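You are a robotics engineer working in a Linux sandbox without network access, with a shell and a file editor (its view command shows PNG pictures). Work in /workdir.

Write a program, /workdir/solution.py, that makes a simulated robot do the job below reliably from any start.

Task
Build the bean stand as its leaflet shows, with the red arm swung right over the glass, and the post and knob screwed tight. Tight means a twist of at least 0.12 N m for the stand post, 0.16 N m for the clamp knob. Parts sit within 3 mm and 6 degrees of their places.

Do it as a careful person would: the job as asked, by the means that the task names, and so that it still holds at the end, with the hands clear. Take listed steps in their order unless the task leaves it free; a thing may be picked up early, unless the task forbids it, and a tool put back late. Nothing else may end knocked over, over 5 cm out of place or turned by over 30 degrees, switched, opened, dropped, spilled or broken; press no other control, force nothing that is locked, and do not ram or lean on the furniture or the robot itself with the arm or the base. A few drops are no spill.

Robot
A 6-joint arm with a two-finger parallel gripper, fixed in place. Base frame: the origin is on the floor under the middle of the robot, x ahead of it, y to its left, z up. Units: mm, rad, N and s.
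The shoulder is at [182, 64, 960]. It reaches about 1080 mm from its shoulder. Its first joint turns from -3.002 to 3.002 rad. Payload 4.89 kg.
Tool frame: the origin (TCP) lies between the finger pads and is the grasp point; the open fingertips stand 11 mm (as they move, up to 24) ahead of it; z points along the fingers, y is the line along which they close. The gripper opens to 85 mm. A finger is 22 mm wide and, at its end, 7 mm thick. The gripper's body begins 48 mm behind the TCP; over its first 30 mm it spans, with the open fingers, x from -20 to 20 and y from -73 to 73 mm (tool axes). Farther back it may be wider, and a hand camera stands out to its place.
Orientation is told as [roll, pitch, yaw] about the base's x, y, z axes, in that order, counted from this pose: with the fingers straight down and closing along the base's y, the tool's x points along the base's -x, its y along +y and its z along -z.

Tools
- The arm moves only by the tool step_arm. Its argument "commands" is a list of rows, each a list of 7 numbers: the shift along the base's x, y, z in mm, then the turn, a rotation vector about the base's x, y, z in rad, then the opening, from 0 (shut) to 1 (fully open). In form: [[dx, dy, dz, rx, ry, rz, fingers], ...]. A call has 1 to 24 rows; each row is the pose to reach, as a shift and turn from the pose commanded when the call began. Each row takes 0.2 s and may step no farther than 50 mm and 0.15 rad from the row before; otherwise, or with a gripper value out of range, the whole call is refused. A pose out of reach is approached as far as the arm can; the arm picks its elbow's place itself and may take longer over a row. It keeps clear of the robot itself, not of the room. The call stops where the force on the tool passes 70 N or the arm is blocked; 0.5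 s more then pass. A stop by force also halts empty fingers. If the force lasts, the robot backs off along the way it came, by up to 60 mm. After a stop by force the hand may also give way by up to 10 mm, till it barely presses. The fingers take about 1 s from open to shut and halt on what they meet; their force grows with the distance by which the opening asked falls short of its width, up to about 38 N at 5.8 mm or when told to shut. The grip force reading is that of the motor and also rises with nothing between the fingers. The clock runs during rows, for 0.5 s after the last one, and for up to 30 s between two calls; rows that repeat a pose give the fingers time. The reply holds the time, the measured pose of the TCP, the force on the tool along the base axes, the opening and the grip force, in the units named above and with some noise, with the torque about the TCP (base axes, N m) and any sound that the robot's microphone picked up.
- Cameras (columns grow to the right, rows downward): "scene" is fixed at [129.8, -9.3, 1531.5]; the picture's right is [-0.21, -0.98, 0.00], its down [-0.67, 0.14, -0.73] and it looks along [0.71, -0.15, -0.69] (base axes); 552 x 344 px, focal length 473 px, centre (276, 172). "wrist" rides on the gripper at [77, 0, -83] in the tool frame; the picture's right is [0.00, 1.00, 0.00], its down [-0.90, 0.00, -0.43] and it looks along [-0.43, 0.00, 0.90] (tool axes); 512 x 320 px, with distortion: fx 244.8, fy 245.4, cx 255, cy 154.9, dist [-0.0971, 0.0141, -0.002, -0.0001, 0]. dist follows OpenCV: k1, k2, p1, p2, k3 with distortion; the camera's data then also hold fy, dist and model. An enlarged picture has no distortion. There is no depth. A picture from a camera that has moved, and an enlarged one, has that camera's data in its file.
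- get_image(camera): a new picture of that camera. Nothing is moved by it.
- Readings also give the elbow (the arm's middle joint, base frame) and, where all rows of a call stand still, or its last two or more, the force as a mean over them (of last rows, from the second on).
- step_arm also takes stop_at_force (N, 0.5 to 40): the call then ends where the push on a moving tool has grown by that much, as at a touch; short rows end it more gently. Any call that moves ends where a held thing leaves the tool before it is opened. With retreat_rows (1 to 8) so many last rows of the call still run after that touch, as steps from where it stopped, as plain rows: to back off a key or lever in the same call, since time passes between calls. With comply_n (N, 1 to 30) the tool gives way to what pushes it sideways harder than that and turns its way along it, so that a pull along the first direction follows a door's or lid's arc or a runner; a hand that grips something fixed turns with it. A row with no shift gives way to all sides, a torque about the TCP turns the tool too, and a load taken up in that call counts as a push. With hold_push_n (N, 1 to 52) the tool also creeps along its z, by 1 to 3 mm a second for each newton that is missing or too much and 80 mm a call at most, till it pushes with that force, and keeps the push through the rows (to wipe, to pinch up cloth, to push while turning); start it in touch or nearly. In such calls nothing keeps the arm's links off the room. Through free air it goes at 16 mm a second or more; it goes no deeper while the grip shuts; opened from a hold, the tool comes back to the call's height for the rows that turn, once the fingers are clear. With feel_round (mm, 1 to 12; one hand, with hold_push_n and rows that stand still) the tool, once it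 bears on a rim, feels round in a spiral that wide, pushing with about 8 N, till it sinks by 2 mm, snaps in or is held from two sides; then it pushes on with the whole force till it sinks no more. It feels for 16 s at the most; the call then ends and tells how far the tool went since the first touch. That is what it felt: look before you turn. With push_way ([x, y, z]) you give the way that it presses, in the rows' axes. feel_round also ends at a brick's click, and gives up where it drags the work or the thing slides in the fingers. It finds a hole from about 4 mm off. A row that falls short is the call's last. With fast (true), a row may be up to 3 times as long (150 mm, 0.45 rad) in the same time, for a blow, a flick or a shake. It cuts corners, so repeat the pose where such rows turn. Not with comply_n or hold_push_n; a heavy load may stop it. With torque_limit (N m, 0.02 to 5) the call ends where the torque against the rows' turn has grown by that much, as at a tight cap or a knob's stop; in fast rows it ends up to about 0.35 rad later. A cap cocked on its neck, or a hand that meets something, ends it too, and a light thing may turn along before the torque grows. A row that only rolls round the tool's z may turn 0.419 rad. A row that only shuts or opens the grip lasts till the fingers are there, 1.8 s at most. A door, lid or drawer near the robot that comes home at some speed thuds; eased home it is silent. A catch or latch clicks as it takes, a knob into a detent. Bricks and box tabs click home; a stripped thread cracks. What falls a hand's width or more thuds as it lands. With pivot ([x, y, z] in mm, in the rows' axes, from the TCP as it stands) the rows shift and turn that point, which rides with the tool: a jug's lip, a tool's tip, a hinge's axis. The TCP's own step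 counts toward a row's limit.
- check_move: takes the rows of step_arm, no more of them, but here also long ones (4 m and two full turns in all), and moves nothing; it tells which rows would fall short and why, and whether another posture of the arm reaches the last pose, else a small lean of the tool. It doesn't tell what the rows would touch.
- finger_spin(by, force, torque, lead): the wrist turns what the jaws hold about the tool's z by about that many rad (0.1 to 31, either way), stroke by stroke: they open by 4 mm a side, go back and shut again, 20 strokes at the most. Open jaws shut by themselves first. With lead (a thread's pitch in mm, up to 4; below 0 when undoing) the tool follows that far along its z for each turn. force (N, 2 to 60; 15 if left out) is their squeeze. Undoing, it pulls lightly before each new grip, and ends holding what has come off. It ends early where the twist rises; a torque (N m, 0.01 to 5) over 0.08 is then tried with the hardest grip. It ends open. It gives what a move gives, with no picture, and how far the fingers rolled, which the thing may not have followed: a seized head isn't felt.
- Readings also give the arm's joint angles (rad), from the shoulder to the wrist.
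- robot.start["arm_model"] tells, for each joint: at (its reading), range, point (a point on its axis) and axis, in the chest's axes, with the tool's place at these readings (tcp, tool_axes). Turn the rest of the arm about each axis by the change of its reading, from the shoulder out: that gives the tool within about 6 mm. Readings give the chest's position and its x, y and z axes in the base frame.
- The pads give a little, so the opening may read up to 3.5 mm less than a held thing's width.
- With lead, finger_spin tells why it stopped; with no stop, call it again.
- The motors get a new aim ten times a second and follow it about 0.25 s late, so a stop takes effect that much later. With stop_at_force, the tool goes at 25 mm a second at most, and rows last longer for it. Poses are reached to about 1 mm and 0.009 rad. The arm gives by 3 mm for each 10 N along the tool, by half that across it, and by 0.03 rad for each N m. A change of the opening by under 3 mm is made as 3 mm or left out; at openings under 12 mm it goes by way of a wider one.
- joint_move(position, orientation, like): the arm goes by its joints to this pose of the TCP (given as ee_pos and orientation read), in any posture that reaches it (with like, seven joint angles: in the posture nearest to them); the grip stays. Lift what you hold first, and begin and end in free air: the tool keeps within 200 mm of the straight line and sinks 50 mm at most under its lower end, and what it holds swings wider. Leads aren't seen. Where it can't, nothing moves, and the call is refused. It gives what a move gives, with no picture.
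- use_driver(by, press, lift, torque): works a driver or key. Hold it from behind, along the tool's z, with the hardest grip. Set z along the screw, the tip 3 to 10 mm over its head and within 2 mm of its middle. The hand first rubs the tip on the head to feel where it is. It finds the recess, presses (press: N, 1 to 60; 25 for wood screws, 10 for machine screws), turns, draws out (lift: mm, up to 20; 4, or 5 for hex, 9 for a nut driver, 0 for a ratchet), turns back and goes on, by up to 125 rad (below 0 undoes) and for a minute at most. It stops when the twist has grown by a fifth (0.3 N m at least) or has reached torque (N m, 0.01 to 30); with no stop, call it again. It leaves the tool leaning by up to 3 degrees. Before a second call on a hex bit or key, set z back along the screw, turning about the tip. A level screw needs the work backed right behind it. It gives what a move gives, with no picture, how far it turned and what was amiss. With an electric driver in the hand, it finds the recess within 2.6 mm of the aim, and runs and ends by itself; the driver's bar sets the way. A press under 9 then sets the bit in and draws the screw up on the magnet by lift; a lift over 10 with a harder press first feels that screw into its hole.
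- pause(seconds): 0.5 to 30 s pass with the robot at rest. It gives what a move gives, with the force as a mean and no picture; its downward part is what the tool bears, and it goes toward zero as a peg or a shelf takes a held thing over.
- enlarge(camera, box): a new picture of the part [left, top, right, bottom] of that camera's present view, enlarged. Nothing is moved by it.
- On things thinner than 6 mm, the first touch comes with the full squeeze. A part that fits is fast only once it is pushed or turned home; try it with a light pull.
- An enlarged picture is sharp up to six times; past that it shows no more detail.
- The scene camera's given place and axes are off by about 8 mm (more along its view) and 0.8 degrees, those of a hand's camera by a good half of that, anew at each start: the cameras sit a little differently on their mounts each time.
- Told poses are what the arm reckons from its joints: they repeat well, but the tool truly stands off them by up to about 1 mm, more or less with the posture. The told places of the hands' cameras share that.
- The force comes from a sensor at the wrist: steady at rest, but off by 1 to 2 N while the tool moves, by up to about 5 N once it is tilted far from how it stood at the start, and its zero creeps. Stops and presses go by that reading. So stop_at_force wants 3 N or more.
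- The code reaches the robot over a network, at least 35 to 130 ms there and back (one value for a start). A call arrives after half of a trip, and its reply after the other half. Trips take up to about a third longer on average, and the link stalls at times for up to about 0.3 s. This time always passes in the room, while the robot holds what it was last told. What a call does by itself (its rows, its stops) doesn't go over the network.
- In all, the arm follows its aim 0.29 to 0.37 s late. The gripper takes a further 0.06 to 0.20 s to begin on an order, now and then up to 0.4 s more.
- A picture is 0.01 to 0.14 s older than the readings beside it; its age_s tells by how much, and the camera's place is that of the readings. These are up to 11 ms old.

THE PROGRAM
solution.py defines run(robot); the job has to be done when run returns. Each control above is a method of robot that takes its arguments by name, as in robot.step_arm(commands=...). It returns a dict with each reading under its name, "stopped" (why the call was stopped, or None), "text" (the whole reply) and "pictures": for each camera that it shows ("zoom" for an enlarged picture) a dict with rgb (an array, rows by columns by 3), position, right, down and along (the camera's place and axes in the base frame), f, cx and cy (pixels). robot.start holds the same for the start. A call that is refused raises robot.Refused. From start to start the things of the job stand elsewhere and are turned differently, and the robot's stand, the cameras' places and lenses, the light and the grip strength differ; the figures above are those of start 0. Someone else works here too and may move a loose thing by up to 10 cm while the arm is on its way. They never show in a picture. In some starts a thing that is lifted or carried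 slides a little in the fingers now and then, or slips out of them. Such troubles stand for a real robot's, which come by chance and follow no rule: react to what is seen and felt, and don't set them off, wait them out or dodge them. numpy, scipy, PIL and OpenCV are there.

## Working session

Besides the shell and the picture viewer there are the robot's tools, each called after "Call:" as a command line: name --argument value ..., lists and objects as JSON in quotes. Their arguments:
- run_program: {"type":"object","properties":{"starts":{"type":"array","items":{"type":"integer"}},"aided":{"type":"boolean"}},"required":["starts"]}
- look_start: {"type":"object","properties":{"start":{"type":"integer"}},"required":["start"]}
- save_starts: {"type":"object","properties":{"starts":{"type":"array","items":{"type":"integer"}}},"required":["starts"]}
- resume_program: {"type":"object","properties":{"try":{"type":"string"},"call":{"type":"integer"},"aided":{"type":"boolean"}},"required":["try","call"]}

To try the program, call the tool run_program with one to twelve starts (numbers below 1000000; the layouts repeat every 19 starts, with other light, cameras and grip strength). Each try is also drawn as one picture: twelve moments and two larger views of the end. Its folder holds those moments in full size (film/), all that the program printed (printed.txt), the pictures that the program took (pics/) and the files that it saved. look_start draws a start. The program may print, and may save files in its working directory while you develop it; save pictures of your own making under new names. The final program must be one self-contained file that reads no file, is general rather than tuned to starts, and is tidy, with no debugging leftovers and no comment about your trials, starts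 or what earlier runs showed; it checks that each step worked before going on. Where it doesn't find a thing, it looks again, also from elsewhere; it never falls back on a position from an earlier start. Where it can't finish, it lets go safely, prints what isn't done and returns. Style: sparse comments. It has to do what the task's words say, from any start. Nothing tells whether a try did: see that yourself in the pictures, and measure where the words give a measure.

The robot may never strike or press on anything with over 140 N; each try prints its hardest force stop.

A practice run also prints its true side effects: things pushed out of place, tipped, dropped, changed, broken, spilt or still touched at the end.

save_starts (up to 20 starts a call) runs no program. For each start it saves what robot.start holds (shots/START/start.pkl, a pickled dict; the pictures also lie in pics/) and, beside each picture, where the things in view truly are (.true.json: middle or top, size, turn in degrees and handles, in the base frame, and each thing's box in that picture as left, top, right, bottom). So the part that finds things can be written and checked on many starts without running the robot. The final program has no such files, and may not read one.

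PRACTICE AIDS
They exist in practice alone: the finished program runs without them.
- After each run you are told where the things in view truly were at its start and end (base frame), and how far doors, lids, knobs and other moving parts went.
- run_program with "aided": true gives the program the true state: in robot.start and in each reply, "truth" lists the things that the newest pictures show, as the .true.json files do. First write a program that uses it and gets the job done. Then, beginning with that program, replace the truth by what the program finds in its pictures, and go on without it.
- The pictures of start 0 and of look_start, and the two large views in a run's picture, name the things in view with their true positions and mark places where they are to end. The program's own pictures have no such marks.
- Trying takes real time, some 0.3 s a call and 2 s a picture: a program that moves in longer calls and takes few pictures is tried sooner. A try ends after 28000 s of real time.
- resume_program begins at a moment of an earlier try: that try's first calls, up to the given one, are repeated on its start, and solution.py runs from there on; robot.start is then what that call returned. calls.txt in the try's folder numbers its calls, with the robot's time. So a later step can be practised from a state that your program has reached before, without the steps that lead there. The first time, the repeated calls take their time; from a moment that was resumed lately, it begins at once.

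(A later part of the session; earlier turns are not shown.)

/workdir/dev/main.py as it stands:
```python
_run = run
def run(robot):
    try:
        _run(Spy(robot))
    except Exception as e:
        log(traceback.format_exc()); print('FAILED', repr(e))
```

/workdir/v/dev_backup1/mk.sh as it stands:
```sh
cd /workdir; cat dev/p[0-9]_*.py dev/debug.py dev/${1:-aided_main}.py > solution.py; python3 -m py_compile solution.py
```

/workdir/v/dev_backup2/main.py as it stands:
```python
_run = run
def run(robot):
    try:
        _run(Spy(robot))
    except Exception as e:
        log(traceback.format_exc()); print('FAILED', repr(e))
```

```bash
cd /workdir && ls dev && wc -l dev/p*.py dev/main.py && cat dev/final.py && cat dev/mk.sh && cat dev/ed.py
```

```text
aided_main.py
debug.py
drop_main.py
ed.py
exp1.py
final.py
grid.py
lib.py
main.py
mini.py
mk.sh
notes.py
old_job.py
p1_head.py
p2_shapes.py
p3_vision.py
p4_find.py
p5_motion.py
p6_scene.py
p7_job.py
sum.sh
survey_main.py
t1.py
t10.py
t11.py
t12.py
t13.py
t14.py
t15.py
t16.py
t17.py
t18.py
t19.py
t2.py
t20.py
t21.py
t22.py
t23.py
t3.py
t4.py
t5.py
t6.py
t7.py
t8.py
t9.py
  108 dev/p1_head.py
  170 dev/p2_shapes.py
  268 dev/p3_vision.py
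  249 dev/p4_find.py
  181 dev/p5_motion.py
  364 dev/p6_scene.py
  587 dev/p7_job.py
    6 dev/main.py
 1933 total
import glob,re,sys
out=[]
for f in sorted(glob.glob('/workdir/dev/p[0-9]_*.py')):
    for l in open(f):
        if re.match(r'\s*(log|note|keep_close)\(',l): continue
        out.append(l)
s=''.join(out)
s=re.sub(r'\n+(# -{20,})',r'\n\n\n\1',s).rstrip()+'\n'
open(sys.argv[1] if len(sys.argv)>1 else '/workdir/solution.py','w').write(s)
cd /workdir; cat dev/p[0-9]_*.py dev/debug.py dev/${1:-main}.py > solution.py; python3 -m py_compile solution.py
def sub(f,a,b):
    f='/workdir/dev/'+{'H':'p1_head','P':'p2_shapes','V':'p3_vision','F':'p4_find','M':'p5_motion','S':'p6_scene','J':'p7_job'}.get(f,f)+'.py'
    s=open(f).read(); assert s.count(a)==1,(f,a,s.count(a)); open(f,'w').write(s.replace(a,b))
```

```bash
cd /workdir && cat dev/p6_scene.py
```

```text
# ---------------------------------------------------------------- what stands where

PLAINEST_FIRST = ("base", "hopper", "cradle", "cover", "arm", "knob", "sleeve", "rod", "glass", "post")
FOOT_HEIGHTS = {"hopper": [0.0, 6.0], "rod": [24.0, 0.0], "post": [3.0]}  # of the parts that may stand in the rack


def standing_rests(name):
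    return [Frame(UP * height) for height in FOOT_HEIGHTS.get(name, [0.0])]


def all_rests(name):
    """A sleeve on its head is as good as one on its foot."""
    return standing_rests(name) + [rest for rest in SHAPES[name].falls if name != "sleeve" or rest.axes[2, 2] > -0.9]


class Scene:
    """What is known of the bench and the parts, and the ways to look at them and to get past them."""

    def __init__(self, robot):
        self.robot, self.hand, self.mount = robot, Hand(robot), Mount()
        self.linkage = self.hand.linkage
        self.survey_height = self.linkage.pivot[2] + 120
        self.bench = self.white = None
        self.frames = {}
        self.fixtures = np.empty((0, 3))
        self.held, self.hold = None, None
        self.done = []
        self.first_views = []

    def skins(self, without=()):
        return np.vstack([np.empty((0, 3))] + [frame.outer(SHAPES[name].skin) for name, frame in self.frames.items()
                                               if name not in (self.held, *without)])

    # ---- moving

    def relief(self, without=(), astray=False):
        """astray: each loose part also counts wherever someone may have moved it."""
        tops = [self.fixtures, self.skins(without)]
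        for name, frame in self.frames.items():
            if astray and name not in ("base", "post", "rod", self.held, *self.done):
                top = frame.outer(SHAPES[name].skin)[:, 2].max()
                tops += [circle(r, top, 2 * r) + frame.at * [1, 1, 0] for r in (40, 70, 100)]
        return Relief(np.vstack(tops), self.bench)

    def carried(self):
        """Points on the hand and on what it holds, in tool axes."""
        points = hand_points(self.hand.opening)
        return np.vstack([points, self.hold.outer(SHAPES[self.held].skin[::9])]) if self.held else points

    def route(self, start, goal, step):
        """Poses that lead to the goal over everything on the way, but no higher than that needs."""
        smeared, relief, points = self.relief(astray=True), self.relief(), self.carried()
        best = (np.inf, None)
        for tuck in (0, 50, 110, 180):
            level = self.bench
            for _ in range(6):
                ends = [np.array([*pose[:2], max(pose[2], level), *pose[3:]]) for pose in (start, goal)]
                corners = [start, ends[0], *(self.linkage.drawn_in(end, tuck) for end in ends if tuck), ends[1], goal]
                legs = [[self.linkage.within_reach(pose) for pose in self.hand.line(a, b, 12.0, 0.07)]
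                        for a, b in zip(corners[:-1], corners[1:])]
                across = [pose for leg in [legs[0][-1:], *legs[1:-1]] for pose in leg]
                rises = np.array([smeared.rise(tool_frame(pose).outer(points)) for pose in across])
                if rises.max() < 1:
                    break
                level = max(pose[2] + rise for pose, rise in zip(across, rises) if rise >= 1)
            else:
                continue
            bent = [pose for leg, end in ((legs[0], start), (legs[-1], goal)) for pose in leg if apart(pose, end) > 2]
            cost = max(level - min(start[2], goal[2]), 0) + 0.6 * tuck
            if cost < best[0] and all(relief.clearance(tool_frame(pose).outer(points)) > 0 for pose in bent):
                best = (cost, corners)
            if best[0] < 0.6 * tuck + 90:
                break
        if best[1] is None:
            raise Trouble("no way within reach")
        return [self.linkage.within_reach(pose) for a, b in zip(best[1][:-1], best[1][1:])
                if not np.allclose(a, b, atol=0.01) for pose in self.hand.line(a, b, step)] + [goal] * 2

    def travel(self, goal):
        if not self.hand.follow(self.route(self.hand.pose, goal, 32.0 if self.held else 42.0)):
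            raise Trouble("the arm was stopped on its way")
        if np.linalg.norm(self.hand.measured.at - goal[:3]) > 1.0:
            self.hand.adopt()
            self.hand.go(goal)

    # ---- looking

    def view(self):
        blocks = hand_blocks(self.hand.opening)
        if self.held:
            points = self.hold.outer(SHAPES[self.held].skin)
            blocks.append((points.min(0) - 3, points.max(0) + 3))
        return Picture(self.robot.get_image(camera="wrist")["pictures"]["wrist"], self.mount, blocks)

    def expected_view(self, tool):
        """The picture's geometry with the tool at that frame."""
        lens = tool @ Frame(LENS_AT, LENS_AXES.T)
        data = dict(self.robot.start["pictures"]["wrist"], position=lens.at, right=lens.axes[:, 0],
                    down=lens.axes[:, 1], along=lens.axes[:, 2])
        return Picture(data, self.mount, hand_blocks(self.hand.opening))

    def close_up(self, shape, frame, margin=5.0, shift=0.0):
        """An enlarged picture of a part, with room for it to have shifted so."""
        whole = self.expected_view(self.hand.measured)
        points = frame.outer(outline(whole, shape, frame)[0])
        if len(points) < 12:
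            raise Trouble("the part is out of view")
        uv = np.clip(whole.pixels(np.vstack([points, points + shift])), 0, whole.size)
        half = (uv.max(0) - uv.min(0)) / 2 + margin * whole.scale(points.mean(0)) + 2
        half = whole.size / 2 * np.clip((2 * half / whole.size).max(), 1 / 6, 0.98)
        middle = np.clip((uv.max(0) + uv.min(0)) / 2, half + 1, whole.size - half - 1)
        box = [int(v) for v in (*(middle - half), *(middle + half))]
        return Picture(self.robot.enlarge(camera="wrist", box=box)["pictures"]["zoom"], self.mount, whole.blocks)

    def screens(self, name, frame, tool=None):
        """The other parts that may hide some of this one."""
        near = [(SHAPES[other], where) for other, where in self.frames.items()
                if other not in (name, self.held) and not SHAPES[other].clear and apart(where.at, frame.at) < 200]
        if self.held and tool:
            near.append((SHAPES[self.held], tool @ self.hold))
        return near

    def note_frame(self, name, frame):
        if name == "base":
            for other in self.done:
                self.frames[other] = frame @ self.frames["base"].inverse() @ self.frames[other]
        self.frames[name] = frame

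    def measure(self, name, slide=4.0, seated=False, lifts=0):
        """Fits a part that is about where it is thought to be in an enlarged picture, and notes its frame."""
        shape, frame = SHAPES[name], self.frames[name]
        picture = self.close_up(shape, frame, slide + 3)
        others = self.screens(name, frame, picture.tool)
        frame = slide_onto(picture, shape, frame, slide, others, lifts)
        seated = seated or name in self.done
        lean = 0.03 if seated and name in ("arm", "hopper", "rod", "cover") else 0.0
        turn = 0.0 if shape.round and stands(frame) else 0.03
        frame, share, _ = fit_part([picture], shape, frame, [2, 2, 1.5 if seated else 0.3, lean, lean, turn], others=others)
        note("measure", name, picture, shape, frame, share, others, np.degrees(frame.axes[:2, 2]), frame.at - self.frames[name].at)
        if share < 0.3:
            raise Trouble(f"the {name} is not where it was expected")
        self.note_frame(name, frame)
        return frame

    def viewpoints(self, point):
        """Poses from which the camera looks down on that point from near by, best first."""
        relief, points, found = self.relief(), self.carried(), []
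        for turn in np.arange(-7, 8) * 0.4:
            pose = np.array([*point + UP * 110, self.linkage.bearing(point) + turn, 0.0])
            pose = self.linkage.within_reach(pose)
            pose[2] += max(relief.rise(tool_frame(pose).outer(points)), 0)
            pose = self.linkage.within_reach(pose)
            tool = tool_frame(pose)
            view = self.expected_view(tool)
            if self.linkage.spare(pose) >= 0 and relief.clearance(tool.outer(points)) >= 10 and view.shows(point):
                hidden = relief.clearance(np.linspace(point, view.lens.at, 30)[9:]) < 0
                found.append((np.linalg.norm(view.lens.at - point) + 150 * hidden + 10 * abs(turn), pose))
        return [pose for _, pose in sorted(found, key=lambda option: option[0])]

    def check_neighbours(self):
        """Makes sure that the loose parts in view still stand where they stood."""
        picture, relief = self.view(), Relief(self.fixtures, self.bench)
        for name, frame in self.frames.items():
            shape = SHAPES[name]
            sight = np.linspace(frame.outer(shape.middle), picture.lens.at, 30)[3:]
            if name in (*self.done, "post") or picture.shows(frame.outer(shape.spots)).mean() < 0.8 or relief.clearance(sight) < 0:
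                continue
            others = self.screens(name, frame)
            if len(outline(picture, shape, frame, others)[0]) > 0.7 * len(outline(picture, shape, frame)[0]):
                score = judge([picture], shape, frame, self.white, others)[0]
                log("  neighbour", name, score)
                if score < 0.15:
                    raise Trouble(f"the {name} is not where it was")

    # ---- surveying

    def view_from(self, radius, azimuth):
        at = self.linkage.pivot + radius * heading(azimuth)
        pose = self.linkage.within_reach(np.array([*at[:2], self.survey_height, azimuth, 0.0]))
        if not self.hand.go(pose, step=32.0 if self.held else 45.0):
            raise Trouble("the arm was stopped while looking round")
        return self.view()

    def fan(self, spread):
        """Two rows of pictures, from arcs so near the robot that nothing can be in the way."""
        self.hand.climb(self.survey_height)
        return [[self.view_from(radius, azimuth)
                 for azimuth in way * np.linspace(-spread, spread, int(spread * (radius - 77) / 42) + 2)]
                for radius, way in ((440, 1), (600, -1))]

    def views_toward(self, places):
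        """Rows of pictures from just short of these places."""
        rows, visited = [], []
        for place in sorted(places, key=self.linkage.bearing):
            if all(apart(place, other) > 130 for other in visited):
                visited.append(place)
                out = place - self.linkage.pivot
                radius = max(np.hypot(*out[:2]) - 160, 440)
                rows.append([self.view_from(radius, np.arctan2(out[1], out[0]) + side / radius) for side in (-75, 0, 75)])
        return rows

    def overview(self, pictures):
        return Overview(pictures, self.bench, self.white, self.linkage.pivot[:2] + [300, -600],
                        self.linkage.pivot[:2] + [1080, 650])

    def rated(self, name, frames, pictures):
        """The frames, fitted to the pictures and each with its score, best first."""
        found = [judge(pictures, SHAPES[name], frame, self.white, self.screens(name, frame)) for frame in frames]
        return sorted(found, key=lambda option: -option[0])

    def proposals(self, name, overview, rests):
        taken = cKDTree(self.skins([name, *self.done * (name == "base")]))
        frames = [frame for rest in rests for frame in overview.likely_frames(SHAPES[name], rest, taken, 5)]
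        if name == "base" and self.done:
            frames = [frame for frame in frames if abs(wrap(frame.yaw - self.frames[name].yaw)) < 1.5]
        return frames

    def find(self, names, pictures):
        """Notes where these parts stand. Returns those that were not found."""
        overview, missing = None, []
        for name in sorted(names, key=PLAINEST_FIRST.index):
            options = self.rated(name, [self.frames[name]] if name in self.frames else [], pictures)
            if not options or options[0][0] < 0.55:
                overview = overview or self.overview(pictures)
                options += self.rated(name, self.proposals(name, overview, standing_rests(name)), pictures)
            score, frame = max(options, key=lambda option: option[0], default=(0.0, None))
            log("  find", name, np.sort([o[0] for o in options])[::-1][:4], frame and off_truth(name, frame))
            if score > 0.28:
                self.note_frame(name, frame)
            else:
                missing.append(name)
        return missing

    def over_base(self, name, point):
        return (name != "base" and "base" in self.frames
                and SHAPES["base"].bodies[-1].holds(self.frames["base"].inner(point) * [1, 1, 0] + UP))

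    def possible_places(self, name, pictures):
        """Where and how a part may lie, on the bench or on the base: scores and frames, best first."""
        overview, rests = self.overview(pictures), all_rests(name)
        on_base = self.proposals(name, overview, [Frame(UP * PLATE_TOP) @ rest for rest in rests])
        on_base = [frame for frame in on_base if self.over_base(name, frame.outer(SHAPES[name].middle))]
        return self.rated(name, self.proposals(name, overview, rests) + on_base, pictures)

    def relocate(self, name, pictures):
        """Finds a part however it lies, and makes sure of it from close by. Returns whether it was found.

        It is sought first among the things that have changed since the first look.
        """
        middle, visited = SHAPES[name].middle, []
        changed = [picture.changed_since(old) for picture in pictures for old in self.first_views
                   if old is not picture and np.linalg.norm(old.told.at - picture.told.at) < 4]
        for evidence in filter(None, (changed, pictures)):
            options = self.possible_places(name, evidence)
            options += self.rated(name, [self.frames[name]] if name in self.frames else [], pictures)
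            log("  relocate", name, [(round(s, 2), f.outer(middle).round(), round(np.degrees(np.arccos(min(f.axes[2, 2], 1))))) for s, f in options[:6] + options[-1:]], true_middle(name))
            frames = [frame for score, frame in sorted(options, key=lambda option: -option[0]) if score > 0.08]
            for _ in range(4):
                frames = [frame for frame in frames if all(apart(frame.outer(middle), old) > 22 for old in visited)]
                if frames:
                    visited.append(frames[0].outer(middle))
                    if self.look_closely(name, frames[0]):
                        return True
        return False

    def look_closely(self, name, guess):
        """Notes how a part lies near a guessed frame, from two enlarged pictures. Returns whether it is there."""
        shape, middle = SHAPES[name], guess.outer(SHAPES[name].middle)
        poses, pictures = self.viewpoints(middle), []
        for pose in poses[:1] + [pose for pose in poses if abs(wrap(pose[3] - poses[0][3])) > 1.1][:1]:
            self.travel(pose)
            pictures.append(self.close_up(shape, guess, 35))
        keep_close(self, name, [guess], pictures)
        frames, best = [guess], (0.0, None)
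        for level in [0.0] + [PLATE_TOP] * bool(self.over_base(name, middle)):
            for rest in all_rests(name):
                frames += scour(pictures, shape, rest, np.array([*middle[:2], self.bench + level]), 30)
        for frame in frames:
            others = self.screens(name, frame)
            score, frame = judge(pictures, shape, frame, self.white, others, lift=4.0)
            if score > 0.15:
                lean = 0.0 if stands(frame) else 0.05
                turn = 0.0 if shape.round and stands(frame) else 0.05
                frame, share, matches = fit_part(pictures, shape, frame, [2, 2, 2, lean, lean, turn], others=others)
                evidence = (share - 0.3) * sum(len(match.points) for match in matches)
                note("close", name, pictures[0], shape, frame, share, others, score, evidence, np.degrees(np.arccos(min(frame.axes[2, 2], 1))))
                best = max(best, (evidence, frame), key=lambda option: option[0])
        if best[1]:
            self.note_frame(name, best[1])
        return bool(best[1])

    def note_fixtures(self, rows):
        points = surfaces(rows, self.skins(), 4.5)
        points = points[(points[:, 2] > self.bench + 14) & (points[:, 2] < self.survey_height - 50)]
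        points = points[cKDTree(points).query(points, 8)[0][:, -1] < 6]
        tall = points[points[:, 2] > self.bench + 110]
        self.fixtures = np.vstack([points, slope_beyond(tall)]) if len(tall) > 300 else points

    def calibrate_camera(self):
        """Looks at a few round parts from many sides to learn how the camera sits."""
        names = [name for name in ("cover", "cradle", "knob", "sleeve") if name in self.frames]
        if not names:
            raise Trouble("no part is in sight")
        relief, points, choices = self.relief(), hand_points(FULL_OPENING), []
        for name in names:
            target, poses = self.frames[name].at, []
            for yaw, tilt, distance in [(0, 0, 330), (0, -0.35, 260), (-1.5, 0, 230), (-1.5, 0.45, 330), (0, 0.45, 230),
                                        (0, 0, 170), (1.5, 0, 330), (1.5, 0.45, 230), (2.8, 0, 230), (2.8, 0.45, 330)]:
                for more in (0, 60):
                    pose = np.array([0, 0, 0, self.linkage.bearing(target) + yaw, tilt])
                    pose[:3] = target - tool_frame(pose).outer(LENS_AT + (distance + more) * LENS_AXES[2])
                    eye = tool_frame(pose).outer(LENS_AT)
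                    if (self.linkage.spare(pose) > 5 and relief.clearance(tool_frame(pose).outer(points)) >= 22
                            and relief.clearance(np.linspace(target, eye, 30)[8:]) > 0):
                        poses.append(pose)
                        break
            choices.append((len(poses) - apart(target, self.linkage.pivot) / 150 - 0.3 * names.index(name), name, poses))
        _, target, poses = max(choices)
        pictures = {name: [] for name in names}
        for pose in poses:
            self.travel(pose)
            whole = self.expected_view(self.hand.measured)
            seen = [name for name in names if whole.shows(self.frames[name].outer(circle(40, 15))).all()]
            for name in sorted(seen, key=lambda name: (name != target, len(pictures[name])))[:2]:
                pictures[name].append(self.close_up(SHAPES[name], self.frames[name], 22))
        sightings = [(name, self.frames[name], pictures[name]) for name in names if len(pictures[name]) > 1]
        self.bench, scatter = calibrate(self.mount, sightings, self.bench)
        log("calibrated", self.mount.error[:3], np.degrees(self.mount.error[3:]), self.bench, scatter, [(n, len(p)) for n, _, p in sightings])
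        if scatter > 0.3:
            raise Trouble("the camera could not be calibrated")

    def first_look(self):
        """Finds the bench and calibrates the camera. Returns the pictures taken."""
        self.frames, self.mount.error = {}, np.zeros(6)
        rows = self.fan(0.45)
        self.first_views = sum(rows, [])
        self.bench, self.white = bench_look(surfaces(rows, self.skins(), 0), self.first_views)
        log("bench", self.bench, self.white)
        self.find([name for name, shape in SHAPES.items() if shape.round], self.first_views)
        self.note_fixtures(rows)
        self.calibrate_camera()
        self.frames = {}
        self.travel(self.linkage.within_reach(np.array([*self.hand.pose[:2], self.survey_height, 0.0, 0.0])))
        return rows

    def survey(self, doubtful=(), rows=None):
        """Brings all up to date. The doubtful parts may have fallen, and are looked at from close by."""
        for spread in (0.45, 0.85):
            rows = rows or self.fan(spread)
            loose = [name for name in SHAPES if name not in (self.held, *self.done, *doubtful)]
            missing = self.find(loose, sum(rows, []))
            rows += self.views_toward([frame.at for name, frame in self.frames.items()
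                                       if name in (*doubtful, *missing) or name in loose
                                       and apart(frame.at, self.linkage.pivot) > 760])
            missing = self.find(loose, sum(rows, []))
            self.note_fixtures(rows)
            if doubtful or missing:
                doubtful = [name for name in (*doubtful, *missing) if not self.relocate(name, sum(rows, []))]
                self.note_fixtures(rows)
            if not doubtful:
                return
            rows = None
        raise Trouble(f"the {doubtful[0]} cannot be found")
```

```bash
cd /workdir && cat dev/p7_job.py | head -310
```

```text
# ---------------------------------------------------------------- the job

@dataclass
class Grasp:
    width: float  # between the pads
    tips: float  # height of the fingertips over the part's foot
    depth: float  # from the fingertips to the middle of the contact
    x: float = 0.0  # along the part
    shut: float = 0.0  # the opening asked for


@dataclass
class Seat:
    on: str  # the part that takes it
    x: float  # where along that part
    height: float  # of its foot over that part's foot, when home
    entry: float  # how far above home it first meets anything
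    turns: float = 0.0  # of its thread


GRASPS = {
    "cradle": Grasp(58, 8.5, 8), "glass": Grasp(57, 47, 18, shut=52), "post": Grasp(12, 82, 18),
    "sleeve": Grasp(21.5, 8, 11), "arm": Grasp(14, 3.5, 5, x=50), "knob": Grasp(35.7, 5, 7),
    "hopper": Grasp(56, 58, 13), "rod": Grasp(12, 76, 14), "cover": Grasp(23.5, 12.5, 5.5),
}
POST_BY_ITS_BODY = Grasp(20, 63.5, 4)
ARM_BY_ITS_RING = Grasp(38, 2, 6, x=SPAN)
ARM_BY_ITS_HUB = Grasp(26, 6, 8)
FALLEN_GRASPS = {
    "cradle": [Grasp(58, 14, 6)], "glass": [Grasp(53.5, 42, 8, shut=47)], "sleeve": [Grasp(21.5, 19, 5)],
    "post": [Grasp(20, 50, 6), Grasp(20, 24, 6), Grasp(12, 88, 5)], "knob": [Grasp(35.7, 14, 4)],
    "hopper": [Grasp(56, 67, 10)], "rod": [Grasp(12, 60, 6), Grasp(12, 36, 6), Grasp(12, 86, 6)],
    "cover": [Grasp(23.5, 18, 3)],
}
SLANTS = (0, 0.25, 0.5, 0.65, 0.8, 0.95, -0.3, -0.6)  # of the hand, toward the top of a fallen part

# In the leaflet's order.
SEATS = {
    "cradle": Seat("base", SPAN, 14.2, 5), "glass": Seat("cradle", 0, 4.2, 20),
    "post": Seat("base", 0, 14.3, 9.5, turns=3), "sleeve": Seat("post", 0, 71.2, 61),
    "arm": Seat("post", 0, 101.2, 31), "knob": Seat("post", 0, 122.8, 9.5, turns=6),
    "hopper": Seat("arm", SPAN, -16.0, 30), "rod": Seat("hopper", 0, 22.0, 12), "cover": Seat("hopper", 0, 78.8, 49),
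}
THREAD_PITCH = 1.25
SNUG, FIRM = 0.11, 0.25
TIGHT = {"post": 0.12, "knob": 0.16}
ATTEMPTS = 5


def in_hand(grasp, tilt, flip=False):
    """A part's frame in the tool's, when it is taken upright with the tool tilted so."""
    height = grasp.tips + grasp.depth * np.cos(tilt) + 8 * abs(np.sin(tilt))
    axes = tool_frame([0, 0, 0, 0, tilt]).axes.T @ spin(UP * np.pi * flip)
    contact = np.array([0, 0, tip_reach(grasp.width) - grasp.depth])
    return Frame(contact - axes @ [grasp.x, 0, height], axes)


def hold_tilt(hold):
    """The tool's tilt when the part that it holds so is upright."""
    axis = FINGERS_DOWN @ hold.axes[:, 2]
    return -np.arctan2(axis[0], axis[2])


def pose_for(hold, foot, yaw, lean=0.0):
    """The pose that has a held part's foot at that point: upright, or leaning toward the fingers' level."""
    tilt = hold_tilt(hold)
    pose = np.array([0, 0, 0, yaw, tilt - np.sign(tilt) * lean])
    pose[:3] = foot - tool_frame(pose).outer(hold.at)
    return pose


def cheapest(options):
    """Of options that begin with their cost, the cheapest one that is possible at all; or None."""
    return min((option for option in options if option[0] < np.inf), key=lambda option: option[0], default=None)


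class Job(Scene):
    def __init__(self, robot):
        super().__init__(robot)
        self.grasp = None
        self.free_spots = None
        self.blocked = []
        self.retrying = False

    # ---- planning

    def home(self, name):
        """The frame at which a part is to end."""
        seat = SEATS[name]
        under = self.frames[seat.on]
        foot = under.outer([seat.x, 0, seat.height])
        return upright(foot, self.frames["base"].yaw) if name == "arm" else Frame(foot, under.axes)

    def is_home(self, name):
        """Whether the part is on its seat, be it still at the start of its thread."""
        frame, home = self.frames[name], self.home(name)
        return (name != self.held and stands(frame) and apart(frame.at, home.at) < 4
                and -4 < frame.at[2] - home.at[2] < 2.5 + SEATS[name].turns * THREAD_PITCH)

    def mouth(self, name):
        """Where the part's foot first meets anything on its way home."""
        if name == "cover":
            return self.frames["rod"].outer(UP * SHAPES["rod"].height)
        return self.home(name).outer(UP * SEATS[name].entry)

    def hover(self, name):
        """How far above home the part is clear of all that it goes into."""
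        return 75.0 if name == "rod" else SEATS[name].entry + 15

    def look_height(self, name):
        return SHAPES[name].height - GRASPS[name].tips + 45

    def pose_cost(self, relief, poses, points, rise):
        """The cost of having the hand at these poses and that far above: low with room and reach to spare."""
        spare = min(self.linkage.spare(pose + [0, 0, up, 0, 0]) for pose in poses for up in (0, rise))
        room = min(relief.clearance(tool_frame(pose).outer(points)) for pose in poses) if spare >= 0 else -1
        if room < 0:
            return np.inf
        tool = tool_frame(poses[0])
        tried = sum(apart(tool.at, old.at) < 20 and abs(tool.axes[:, 1] @ old.axes[:, 1]) > 0.85
                    for old in self.blocked)
        return 60 / (room + 2) + 40 / (spare + 4) + 0.5 * abs(poses[0][3] - self.linkage.bearing(poses[0])) + 12 * tried

    def choose_yaw(self, relief, hold, foot, opening, rise, yaws=None, sweep=(0.0,), sight=None, lean=0.0):
        """The best yaw for having a part, held so, at that foot: its cost and itself."""
        points = hand_points(opening)
        bearing = self.linkage.bearing(foot)
        best = (np.inf, None)
        for yaw in bearing + (np.arange(-22, 23) * 0.13 if yaws is None else wrap(np.array(yaws) - bearing)):
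            poses = [pose_for(hold, foot, yaw + turn, lean) for turn in sweep]
            cost = self.pose_cost(relief, poses, points, rise)
            if cost < best[0] and sight is not None:
                eye = tool_frame(poses[0] + [0, 0, rise, 0, 0]).outer(LENS_AT)
                cost += 3 * (relief.rise(np.linspace(sight, eye, 30)[8:]) > 15)
            if cost < best[0]:
                best = (cost, yaw)
        return best

    def choose_place(self, name, hold):
        """The cost and the yaw of putting a part, held so, in its seat."""
        seat, home = SEATS[name], self.home(name)
        if abs(hold_tilt(hold)) > (0.06 if seat.turns else 0.85):
            return np.inf, None
        yaws = [home.yaw - (tool_frame(pose_for(hold, home.at, 0.0)) @ hold).yaw] if name == "arm" else None
        sweep = (0.0, -0.9, -1.8, -2.6) if seat.turns else (0.0,)
        in_line = [other for other in self.done if apart(self.frames[other].at, home.at) < 15]
        relief = self.relief([name, "base", *in_line])
        return self.choose_yaw(relief, hold, home.at, GRASPS[name].width + 14, self.hover(name), yaws, sweep)

    def choose_spot(self, name, hold, width, lean):
        """The cost and the pose of putting a held part down on the bench, leaning by no more than it did."""
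        shape, relief, options = SHAPES[name], self.relief([name]), []
        hold = hold @ Frame(shape.middle * [1, 1, 0])
        spread = circle(shape.length / 2 if not shape.round or lean > 0.3 else shape.bodies[0].radius, 3)
        spread = np.vstack([spread * [k, k, 1] for k in (0.3, 0.65, 1)])
        rated = [(relief.rise(spot + spread) + 0.02 * abs(apart(spot, self.linkage.pivot) - 680), spot)
                 for spot in self.free_spots]
        spots = []
        for _, spot in sorted(rated, key=lambda option: option[0]):
            if (len(spots) < 5 and relief.clearance(spot + spread * [0.8, 0.8, 1]) >= 3
                    and all(apart(spot, other) > 50 for other in spots)):
                spots.append(spot)
        for rest in sorted([Frame(np.zeros(3))] + shape.falls, key=leaning):
            resting = leaning(rest)
            if options or resting > lean + 0.1:
                break
            for spot in spots:
                inward = self.linkage.bearing(spot) + np.pi
                foot = spot + UP * rest.at[2] + heading(inward) * rest.at[0]
                yaws = inward + np.pi * (hold_tilt(hold) > 0) + np.arange(-3, 4) * 0.2 if resting else None
                cost, yaw = self.choose_yaw(relief, hold, foot, min(width + 18, FULL_OPENING), 80, yaws, lean=resting)
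                if yaw is not None:
                    options.append((cost + 40 * resting, pose_for(hold, foot, yaw, resting)))
        return cheapest(options) or (np.inf, None)

    def choose_grasp(self, name, grasp, play, onward=None):
        """The hold and the yaw for taking a standing part. onward: the cost of what follows, for a hold."""
        frame, relief = self.frames[name], self.relief([name])
        best = (np.inf, None, None)
        for tilt in (0.0, 0.15, -0.15, 0.3, -0.3, 0.42, -0.42, 0.52, 0.62, 0.72):
            for flip in (False, True) if name == "arm" else (False,):
                cost = 12 * abs(tilt) + 2 * flip
                if cost + 5 > best[0]:
                    continue
                hold = in_hand(grasp, tilt, flip)
                yaws = [frame.yaw - np.pi * flip] if name == "arm" else None
                taking, yaw = self.choose_yaw(relief, hold, frame.at, min(grasp.width + play, FULL_OPENING),
                                              self.look_height(name), yaws, sight=frame.at + UP * SHAPES[name].height)
                if yaw is not None:
                    cost += taking + (onward(hold) if onward else 0)
                    best = min(best, (cost, hold, yaw), key=lambda choice: choice[0])
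        if best[1] is None:
            raise NoWay(f"no way to take the {name}")
        return best[1:]

    def choose_fallen_grasp(self, name, play):
        """The grasp, hold and pose for taking a part that is not upright, slantwise, so that it can be raised."""
        shape, frames, relief = SHAPES[name], [self.frames[name]], self.relief([name])
        lean, floor, options = leaning(frames[0]), frames[0].outer(shape.skin)[:, 2].min(), []
        if name == "sleeve":
            frames.append(frames[0] @ Frame(UP * shape.height, FINGERS_DOWN))
        for frame, grasp in product(frames, FALLEN_GRASPS.get(name, [])):
            contact, points = frame.outer(UP * grasp.tips), hand_points(min(grasp.width + play, FULL_OPENING))
            bearing = self.linkage.bearing(contact)
            towards = [np.arctan2(frame.axes[1, 2], frame.axes[0, 2])] if lean < 2.9 else np.arange(6) * np.pi / 3
            for toward, side, slant in combinations(towards, [1, -1], SLANTS):
                depth = min(grasp.depth, (contact[2] - floor - 2 - 11 * abs(np.sin(slant))) / np.cos(slant))
                pose = np.array([0, 0, 0, bearing + wrap(toward + np.pi * (side < 0) - bearing), side * slant])
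                pose[:3] = contact - tool_frame(pose).outer(UP * (tip_reach(grasp.width) - depth))
                cost = self.pose_cost(relief, [pose], points, 70) + max(-depth, 0)
                if cost < np.inf:
                    hold = tool_frame(pose).inverse() @ frame
                    options.append((cost + self.choose_spot(name, hold, grasp.width, lean)[0], grasp, hold, pose))
        if not cheapest(options):
            raise NoWay(f"no way to take the fallen {name}")
        return cheapest(options)[1:]

    def vantage(self, name, pose, mouth):
        """A pose near the given one from which the held part hides little of this one about its mouth."""
        shape, frame, relief, options = SHAPES[name], self.frames[name], self.relief(), []
        for back, side in [(45, 0), (30, 0), (30, 35), (30, -35), (0, 50), (0, -50), (-25, 55), (-25, -55), (0, 0)]:
            shifted = pose + [*(heading(pose[3]) * back + heading(pose[3] + np.pi / 2) * side), 0, 0]
            shifted[2] += max(relief.rise(tool_frame(shifted).outer(self.carried())) - 10, 0)
            if self.linkage.spare(shifted) >= 0:
                tool = tool_frame(shifted)
                points = outline(self.expected_view(tool), shape, frame, self.screens(name, frame, tool))[0]
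                seen = np.sum(np.linalg.norm(frame.outer(points) - mouth, axis=1) < 40)
                options.append((-seen * (1 - abs(side) / 500 - (shifted[2] - pose[2]) / 300), shifted))
        if not options:
            raise Trouble(f"no way to look at the {name}")
        return cheapest(options)[1]

    # ---- taking and putting down

    def measure_hold(self):
        """Sees how the held part, which is about upright, sits in the fingers."""
        shape, reach = SHAPES[self.held], tip_reach(self.grasp.width)
        tool = self.hand.measured
        frame = tool @ self.hold
        play = max(frame.at[2] + shape.height - tool.outer(UP * reach)[2], 3.0)
        picture = self.close_up(shape, frame, 7.0, -UP * play)
        tool = picture.tool
        contact = Frame(tool.outer(UP * (reach - self.grasp.depth)), spin(UP * self.hand.pose[3]))
        slides = combinations(np.arange(-3, 3.1), 0, -np.arange(-3, play + 1), 0, np.arange(-8, 9) * 0.025, 0)
        costs = np.minimum(np.abs(slides), 12) @ [0.01, 0, 0.004, 0, 0.6, 0]
        frame = search(picture, shape, tool @ self.hold, slides, 1.0, pivot=contact, costs=costs)
        frame, share, _ = fit_part([picture], shape, frame, [1, 0.4, 1, 0.004, 0.02, 0.004], axes=tool.axes)
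        hold = tool.inverse() @ frame
        note("hold", self.held, picture, shape, frame, share, (), hold.at - self.hold.at, np.degrees(Rotation.from_matrix(hold.axes @ self.hold.axes.T).as_rotvec()))
        if share < 0.25:
            raise Trouble(f"the {self.held} is not seen in the fingers")
        self.hold = hold

    def come_down(self, name, goal):
        if not self.hand.go(goal, stop_at_force=6):
            self.blocked.append(tool_frame(goal))
            raise Trouble(f"the fingers met something on the way down to the {name}")

    def straddle(self, name, hold, yaw, opening):
        """Comes down round a standing part with open fingers, looking at it on the way."""
        hand, before = self.hand, self.frames[name]
        hand.grip(opening)
        above = np.array([0, 0, self.look_height(name), 0, 0])
        self.travel(pose_for(hold, before.at, yaw) + above)
        frame = self.measure(name, 6.0, lifts=np.arange(-6, 7, 2) if name == "hopper" else 0)
        if name not in self.done and not self.retrying:
            self.check_neighbours()
        goal = pose_for(hold, frame.at, yaw + wrap(frame.yaw - before.yaw) * (name == "arm"))
        hand.go(goal + above, goal + above - [0, 0, 35, 0, 0])
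        self.come_down(name, goal)
        if name not in self.done and apart(self.measure(name, 3.0).at, frame.at) > 2.5:
            raise Trouble(f"the {name} has moved")

    def close_on(self, name, grasp, hold):
        self.hand.grip(grasp.shut)
        log("gripped", name, self.hand.measured.inner(self.frames[name].at) - hold.at, self.hand.opening, self.hand.reading["gripper_force"], self.hand.pose[3:])
        if abs(self.hand.opening - grasp.width + 0.8) > 3:
            raise Trouble(f"the fingers missed the {name}")
        self.held, self.hold, self.grasp = name, hold, grasp

    def pick_standing(self, name, play):
        """Takes a part such that it can be put in as it is held, or else such that it can be put down."""
        ways = [(GRASPS[name], lambda hold: self.choose_place(name, hold)[0])] * (SEATS[name].on in ("base", *self.done))
        for grasp in [GRASPS[name]] + [ARM_BY_ITS_HUB, ARM_BY_ITS_RING] * (name == "arm"):
            ways.append((grasp, lambda hold, width=grasp.width: self.choose_spot(name, hold, width, 0.0)[0]))
        for grasp, onward in ways:
            with suppress(NoWay):
                hold, yaw = self.choose_grasp(name, grasp, play, onward)
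                self.straddle(name, hold, yaw, grasp.width + play)
                return self.close_on(name, grasp, hold)
        raise NoWay(f"no way to take the {name}")

    def pick_fallen(self, name, play):
        grasp, hold, goal = self.choose_fallen_grasp(name, play)
        self.hand.grip(grasp.width + play)
        self.travel(goal + [0, 0, 70, 0, 0])
        self.come_down(name, goal)
        self.close_on(name, grasp, hold)

    def pick(self, name):
        """Takes a part with the fingers opened wide, or narrowly if room is short. Returns whether there was a way."""
        for play in (22, 10):
            with suppress(NoWay):
                (self.pick_standing if stands(self.frames[name]) else self.pick_fallen)(name, play)
                return True
        return False

    def pick_neighbour(self, name):
        """Takes a loose part that is in the way of this one. Returns whether there was one to take."""
```

```bash
cd /workdir && cat dev/p7_job.py | tail -n +311; cat dev/main.py
```

```text
        skin = cKDTree(self.frames[name].outer(SHAPES[name].skin))
        gaps = {other: skin.query(self.frames[other].outer(SHAPES[other].spots))[0].min()
                for other in SEATS if other not in (name, *self.done)}
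        return any(self.pick(other) for other in sorted(gaps, key=gaps.get) if gaps[other] < 35)

    def set_down(self):
        """Puts the held part on a free spot of the bench, upright if there is a way."""
        hand, name, width = self.hand, self.held, self.grasp.width
        goal = self.choose_spot(name, self.hold, width, leaning(hand.measured @ self.hold))[1]
        if goal is None:
            raise Trouble(f"no room to put the {name} down")
        self.travel(goal + [0, 0, 50, 0, 0])
        planned = tool_frame(goal) @ self.hold
        if stands(planned):
            with suppress(Trouble):
                self.measure_hold()
            goal = pose_for(self.hold, planned.at, goal[3])
            hand.go(goal + [0, 0, 50, 0, 0])
        hand.go(goal - [0, 0, 4, 0, 0], step=5, stop_at_force=4)
        frame = hand.measured @ self.hold
        log("set down", name, frame.at - planned.at, np.degrees(np.arccos(min(frame.axes[2, 2], 1))), goal[3:])
        self.frames[name], self.held = Frame(np.array([*frame.at[:2], planned.at[2]]), planned.axes), None
        if stands(planned):
            self.frames[name] = upright(self.frames[name].at, frame.yaw)
        hand.grip(width + 18)
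        hand.climb(hand.pose[2] + 80)
        if not stands(planned):
            self.look_closely(name, self.frames[name])

    def fetch(self, name):
        """Takes a part such that it can be put in, if need be by way of a better place on the bench."""
        for _ in range(6):
            if not (self.held or self.pick(name) or self.pick_neighbour(name)):
                raise NoWay(f"no way to take the {name}")
            if self.grasp is GRASPS[name] and self.choose_place(name, self.hold)[1] is not None:
                return
            self.set_down()
        raise Trouble(f"no way to hold the {name} for putting it in")

    # ---- putting in

    def bring(self, name):
        """Brings the held part to just over its seat. Returns the yaw to put it in with."""
        hand, seat = self.hand, SEATS[name]
        yaw = self.choose_place(name, self.hold)[1]
        guide = "rod" if name == "cover" else seat.on
        over = pose_for(self.hold, self.home(name).at + UP * self.hover(name), yaw)
        self.travel(self.vantage(guide, over, self.mouth(name)))
        for other in dict.fromkeys(["base"] * (name == "arm") + [seat.on, guide]):
            self.measure(other)
        self.measure_hold()
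        if self.choose_place(name, self.hold)[1] is None:
            raise Trouble(f"the {name} has slid too far in the fingers")
        if name == "arm":
            yaw += wrap(self.home(name).yaw - (tool_frame(pose_for(self.hold, UP, yaw)) @ self.hold).yaw)
        goal = pose_for(self.hold, self.mouth(name) + UP * 4, yaw)
        above = [*goal[:2], max(hand.pose[2], goal[2]), *goal[3:]]
        hand.go(hand.raised(above[2] - hand.pose[2]), above, *[goal] * (name != "rod"), step=20)
        self.measure_hold()
        log("over seat", name, (hand.measured @ self.hold).at - self.mouth(name), goal[3:])
        return yaw

    def insert(self, name):
        hand, seat = self.hand, SEATS[name]
        yaw = self.bring(name)
        home, mouth = self.home(name), self.mouth(name)
        hand.go(pose_for(self.hold, mouth + UP * 3, yaw), step=5, stop_at_force=6)
        way = unit(home.at - mouth)
        for attempt in range(4):
            depth = (home.at - (hand.measured @ self.hold).at) @ way + 4
            if attempt % 2 == 0:
                hand.go(hand.pose + [*(way * depth), 0, 0], step=5, stop_at_force=8, comply_n=1.5)
            else:
                hand.follow([hand.pose] * 4, hold_push_n=8, feel_round=1.5 + attempt, push_way=[*map(float, way)])
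            hand.adopt()
            short = (hand.measured @ self.hold).at - home.at
            log("inserted", name, attempt, short, hand.reading["contact_force"])
            if short[2] < seat.turns * THREAD_PITCH + 3.5:
                break
        else:
            raise Trouble(f"the {name} did not go in")
        self.frames[name], self.held = home, None
        if seat.turns:
            self.run_down(2 * np.pi * seat.turns - 1.8)
            if name == "knob":
                self.twist(SNUG)
        hand.grip(GRASPS[name].width + 14)
        hand.go(hand.raised(self.look_height(name) - 15 + 25 * (name in ("sleeve", "cover"))), step=20)
        frame = self.measure(name, 3.0, seated=True)
        log("placed", name, frame.at - home.at, np.degrees(frame.axes[:2, 2]), np.degrees(wrap(frame.yaw - home.yaw)), self.frames["base"].inner(frame.at), true_yaws(self.robot))

    def fit(self, name):
        if not self.is_home(name):
            self.fetch(name)
            self.insert(name)
        if not self.is_home(name):
            raise Trouble(f"the {name} does not sit in its place")
        self.done.append(name)

    # ---- screwing

    def run_down(self, angle):
        """Spins the part between the fingers down the free length of its thread."""
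        while angle > 0.3:
            reading = self.robot.finger_spin(by=min(angle, 15.6), force=25, torque=0.08, lead=THREAD_PITCH)
            self.hand.reading = reading
            self.hand.adopt()
            log(reading["text"].splitlines()[-2:], self.hand.pose)
            if "stopped" in reading["text"]:
                return
            angle -= max(float(reading["fingers rolled"]), 0.5)

    def felt_twist(self, pauses=2):
        readings = [self.hand.reading] + [self.robot.pause(seconds=0.5) for _ in range(pauses)]
        return float(np.mean([reading["moment"][2] for reading in readings]))

    def twist(self, torque, enough=np.inf, snug=False):
        """Turns what stands between the open fingers, step by step, until it resists with that torque.

        Where the fingers slip first, a twist that passes enough again and again will do.
        """
        hand, opening, felt = self.hand, self.hand.opening, [0.0]
        first = self.linkage.bearing(hand.pose) + 1.6
        advance = -np.array([0, 0, THREAD_PITCH / (2 * np.pi), 1, 0])
        for _ in range(3):
            hand.go([*hand.pose[:3], first, 0.0])
            rest = self.felt_twist(5)
            hand.grip(0)
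            while hand.pose[3] > first - 3.2:
                hand.go(hand.pose + advance * (0.07 if snug or max(felt) > 0.09 else 0.22))
                felt.append(self.felt_twist() - rest)
                if felt[-1] > torque or sum(value > enough for value in felt) > 3:
                    log("  twist", np.array(felt[-14:]), len(felt), hand.reading["contact_force"])
                    hand.grip(opening)
                    return
            log("  twist on", np.array(felt[-14:]), hand.reading["contact_force"])
            hand.grip(opening)
        raise Trouble("the thread does not come tight")

    def tighten(self, name):
        grasp = POST_BY_ITS_BODY if name == "post" else GRASPS[name]
        hold = in_hand(grasp, 0.0)
        self.straddle(name, hold, self.choose_place(name, hold)[1], grasp.width + 14)
        gap = self.frames[name].at[2] - self.home(name).at[2]
        if gap > 2:
            self.run_down(2 * np.pi * gap / THREAD_PITCH)
            self.hand.grip(grasp.width + 14)
        self.twist(FIRM, 1.2 * TIGHT[name], snug=name == "knob" and gap <= 2)
        self.hand.go(self.hand.raised(self.look_height(name)), step=20)
        log("tightened", name, true_yaws(self.robot))
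        self.frames[name] = self.home(name)
        self.measure("base")
        gap = self.measure(name).at[2] - self.home(name).at[2]
        log("placed", name, self.frames[name].at - self.home(name).at)
        if gap > 2.5:
            raise Trouble(f"the {name} is not screwed right down")

    def swing_arm(self, lead=0.0):
        """Swings the arm over the glass, and by the lead beyond. Returns whether it had to be moved."""
        hand, more = self.hand, 0.0
        for attempt in range(4):
            hold, yaw = self.choose_grasp("arm", ARM_BY_ITS_RING, 18)
            self.travel(self.linkage.within_reach(
                pose_for(hold, self.frames["arm"].at, yaw) + [0, 0, self.look_height("arm") + 20, 0, 0]))
            self.measure("base")
            arm = upright(self.frames["arm"].at, self.frames["arm"].yaw)
            picture = self.close_up(SHAPES["arm"], arm, 25)
            turns = combinations(0, 0, [-1, 0, 1], 0, [0, 0.025, 0.05], np.arange(-0.3, 0.3, 0.008))
            self.frames["arm"] = search(picture, SHAPES["arm"], arm, turns, 1.2, self.screens("arm", arm), arm)
            off = wrap(self.home("arm").yaw + lead - self.measure("arm", 1.5).yaw)
            log("arm off by", np.degrees(off), true_yaws(self.robot))
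            if abs(off) < (0.007 + 0.002 * attempt if attempt else 0.011):
                return attempt > 0
            more += np.clip(off, -0.02, 0.02) * (attempt > 0)
            self.straddle("arm", hold, yaw + wrap(self.frames["arm"].yaw - arm.yaw), ARM_BY_ITS_RING.width + 14)
            hand.grip(0)
            off = wrap(self.home("arm").yaw + lead - self.frames["arm"].yaw)
            arc = [pose_for(hold, self.frames["arm"].at, hand.pose[3] + turn) for turn in np.linspace(0, off + more, 6)]
            hand.follow(arc + arc[-1:], stop_at_force=6)
            hand.grip(ARM_BY_ITS_RING.width + 14)
            self.frames["arm"] = moved(self.frames["arm"], np.array([0, 0, 0, 0, 0, off]))
        raise Trouble("the arm does not stay over the glass")

    def clamp_arm(self):
        """Tightens the knob with the arm over the glass. The knob drags the arm along a little."""
        self.swing_arm(lead=0.01)
        for _ in range(4):
            self.tighten("knob")
            if not self.swing_arm():
                return
        raise Trouble("the arm does not stay over the glass")

    # ---- the whole

    def begin(self):
        self.hand.adopt()
        self.survey(rows=self.first_look())
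        places = np.array([frame.at[:2] for frame in self.frames.values()])
        spots = combinations(*(np.arange(low, high, 20) for low, high in zip(places.min(0), places.max(0))), self.bench)
        self.free_spots = spots[Delaunay(places).find_simplex(spots[:, :2]) >= 0]

    def inspect(self):
        """Makes sure that the finished stand has its hopper over the glass."""
        for pose in self.viewpoints(self.frames["cover"].at - UP * 40)[:1]:
            self.travel(pose)
        seat = self.measure("base").outer([SPAN, 0, 0])
        off = apart(self.measure("cover").at, seat)
        log("inspected", off, self.frames["base"].inner(self.frames["cover"].at), true_yaws(self.robot))
        if off > 4:
            raise Trouble("the hopper is not over the glass")

    def recover(self, name, trouble):
        """Gets the hand clear after a trouble with that part, and looks anew at how things stand."""
        hand, name = self.hand, self.held or name
        hand.adopt()
        if self.held and (isinstance(trouble, Dropped) or hand.opening < self.grasp.width - 4.5):
            over_seat = apart((hand.measured @ self.hold).at, self.home(name).at) < 20
            self.frames[name] = self.home(name) if over_seat else upright([*hand.pose[:2], self.bench])
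            self.held = None
        if not self.held:
            hand.grip(max(hand.opening, GRASPS[name].width) + 14)
        hand.climb(self.survey_height)
        if not self.held:
            hand.grip(FULL_OPENING)
        self.survey([name] * (name not in (self.held, *self.done)))

    def persist(self, name, step):
        """Does a step with that part, and begins it anew after each trouble."""
        trouble = None
        for attempt in range(ATTEMPTS):
            self.retrying = attempt > 0
            try:
                if trouble and name:
                    self.recover(name, trouble)
                if self.held and attempt > 1:
                    self.set_down()
                return step()
            except (Trouble, ValueError, self.robot.Refused) as error:
                trouble = error
                print(f"Trouble: {trouble}.")
                log("RETRY", repr(trouble), self.hand.reading["t"], self.hand.pose, "" if isinstance(trouble, Trouble) else traceback.format_exc())
        raise Trouble(str(trouble))

    def withdraw(self):
        """Puts down whatever is held, and takes the hand away."""
        hand = self.hand
        hand.adopt()
        if self.held:
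            with suppress(Trouble, ValueError, self.robot.Refused):
                hand.climb(self.survey_height)
                self.set_down()
        if self.held:
            with suppress(Dropped):
                hand.go(hand.raised(self.bench - hand.pose[2]), step=5, stop_at_force=4)
        hand.grip(hand.opening + 14)
        hand.climb(self.survey_height)


def run(robot):
    job = Job(robot)
    steps = [(None, "finding the parts", job.begin)]
    for name in SEATS:
        steps.append((name, f"fitting the {name}", partial(job.fit, name)))
        if name == "post":
            steps.append((name, "screwing the post tight", partial(job.tighten, name)))
        if name == "knob":
            steps.append((name, "clamping the arm over the glass", job.clamp_arm))
    steps.append(("cover", "checking the whole", job.inspect))
    try:
        while steps:
            job.persist(steps[0][0], steps[0][2])
            steps.pop(0)
        print("The bean stand is built.")
    except Trouble as trouble:
        print(f"Stopped: {trouble}. Not done: {', '.join(words for _, words, _ in steps)}.")
    with suppress(Trouble, robot.Refused):
        job.withdraw()
_run = run
def run(robot):
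    try:
        _run(Spy(robot))
    except Exception as e:
        log(traceback.format_exc()); print('FAILED', repr(e))
```

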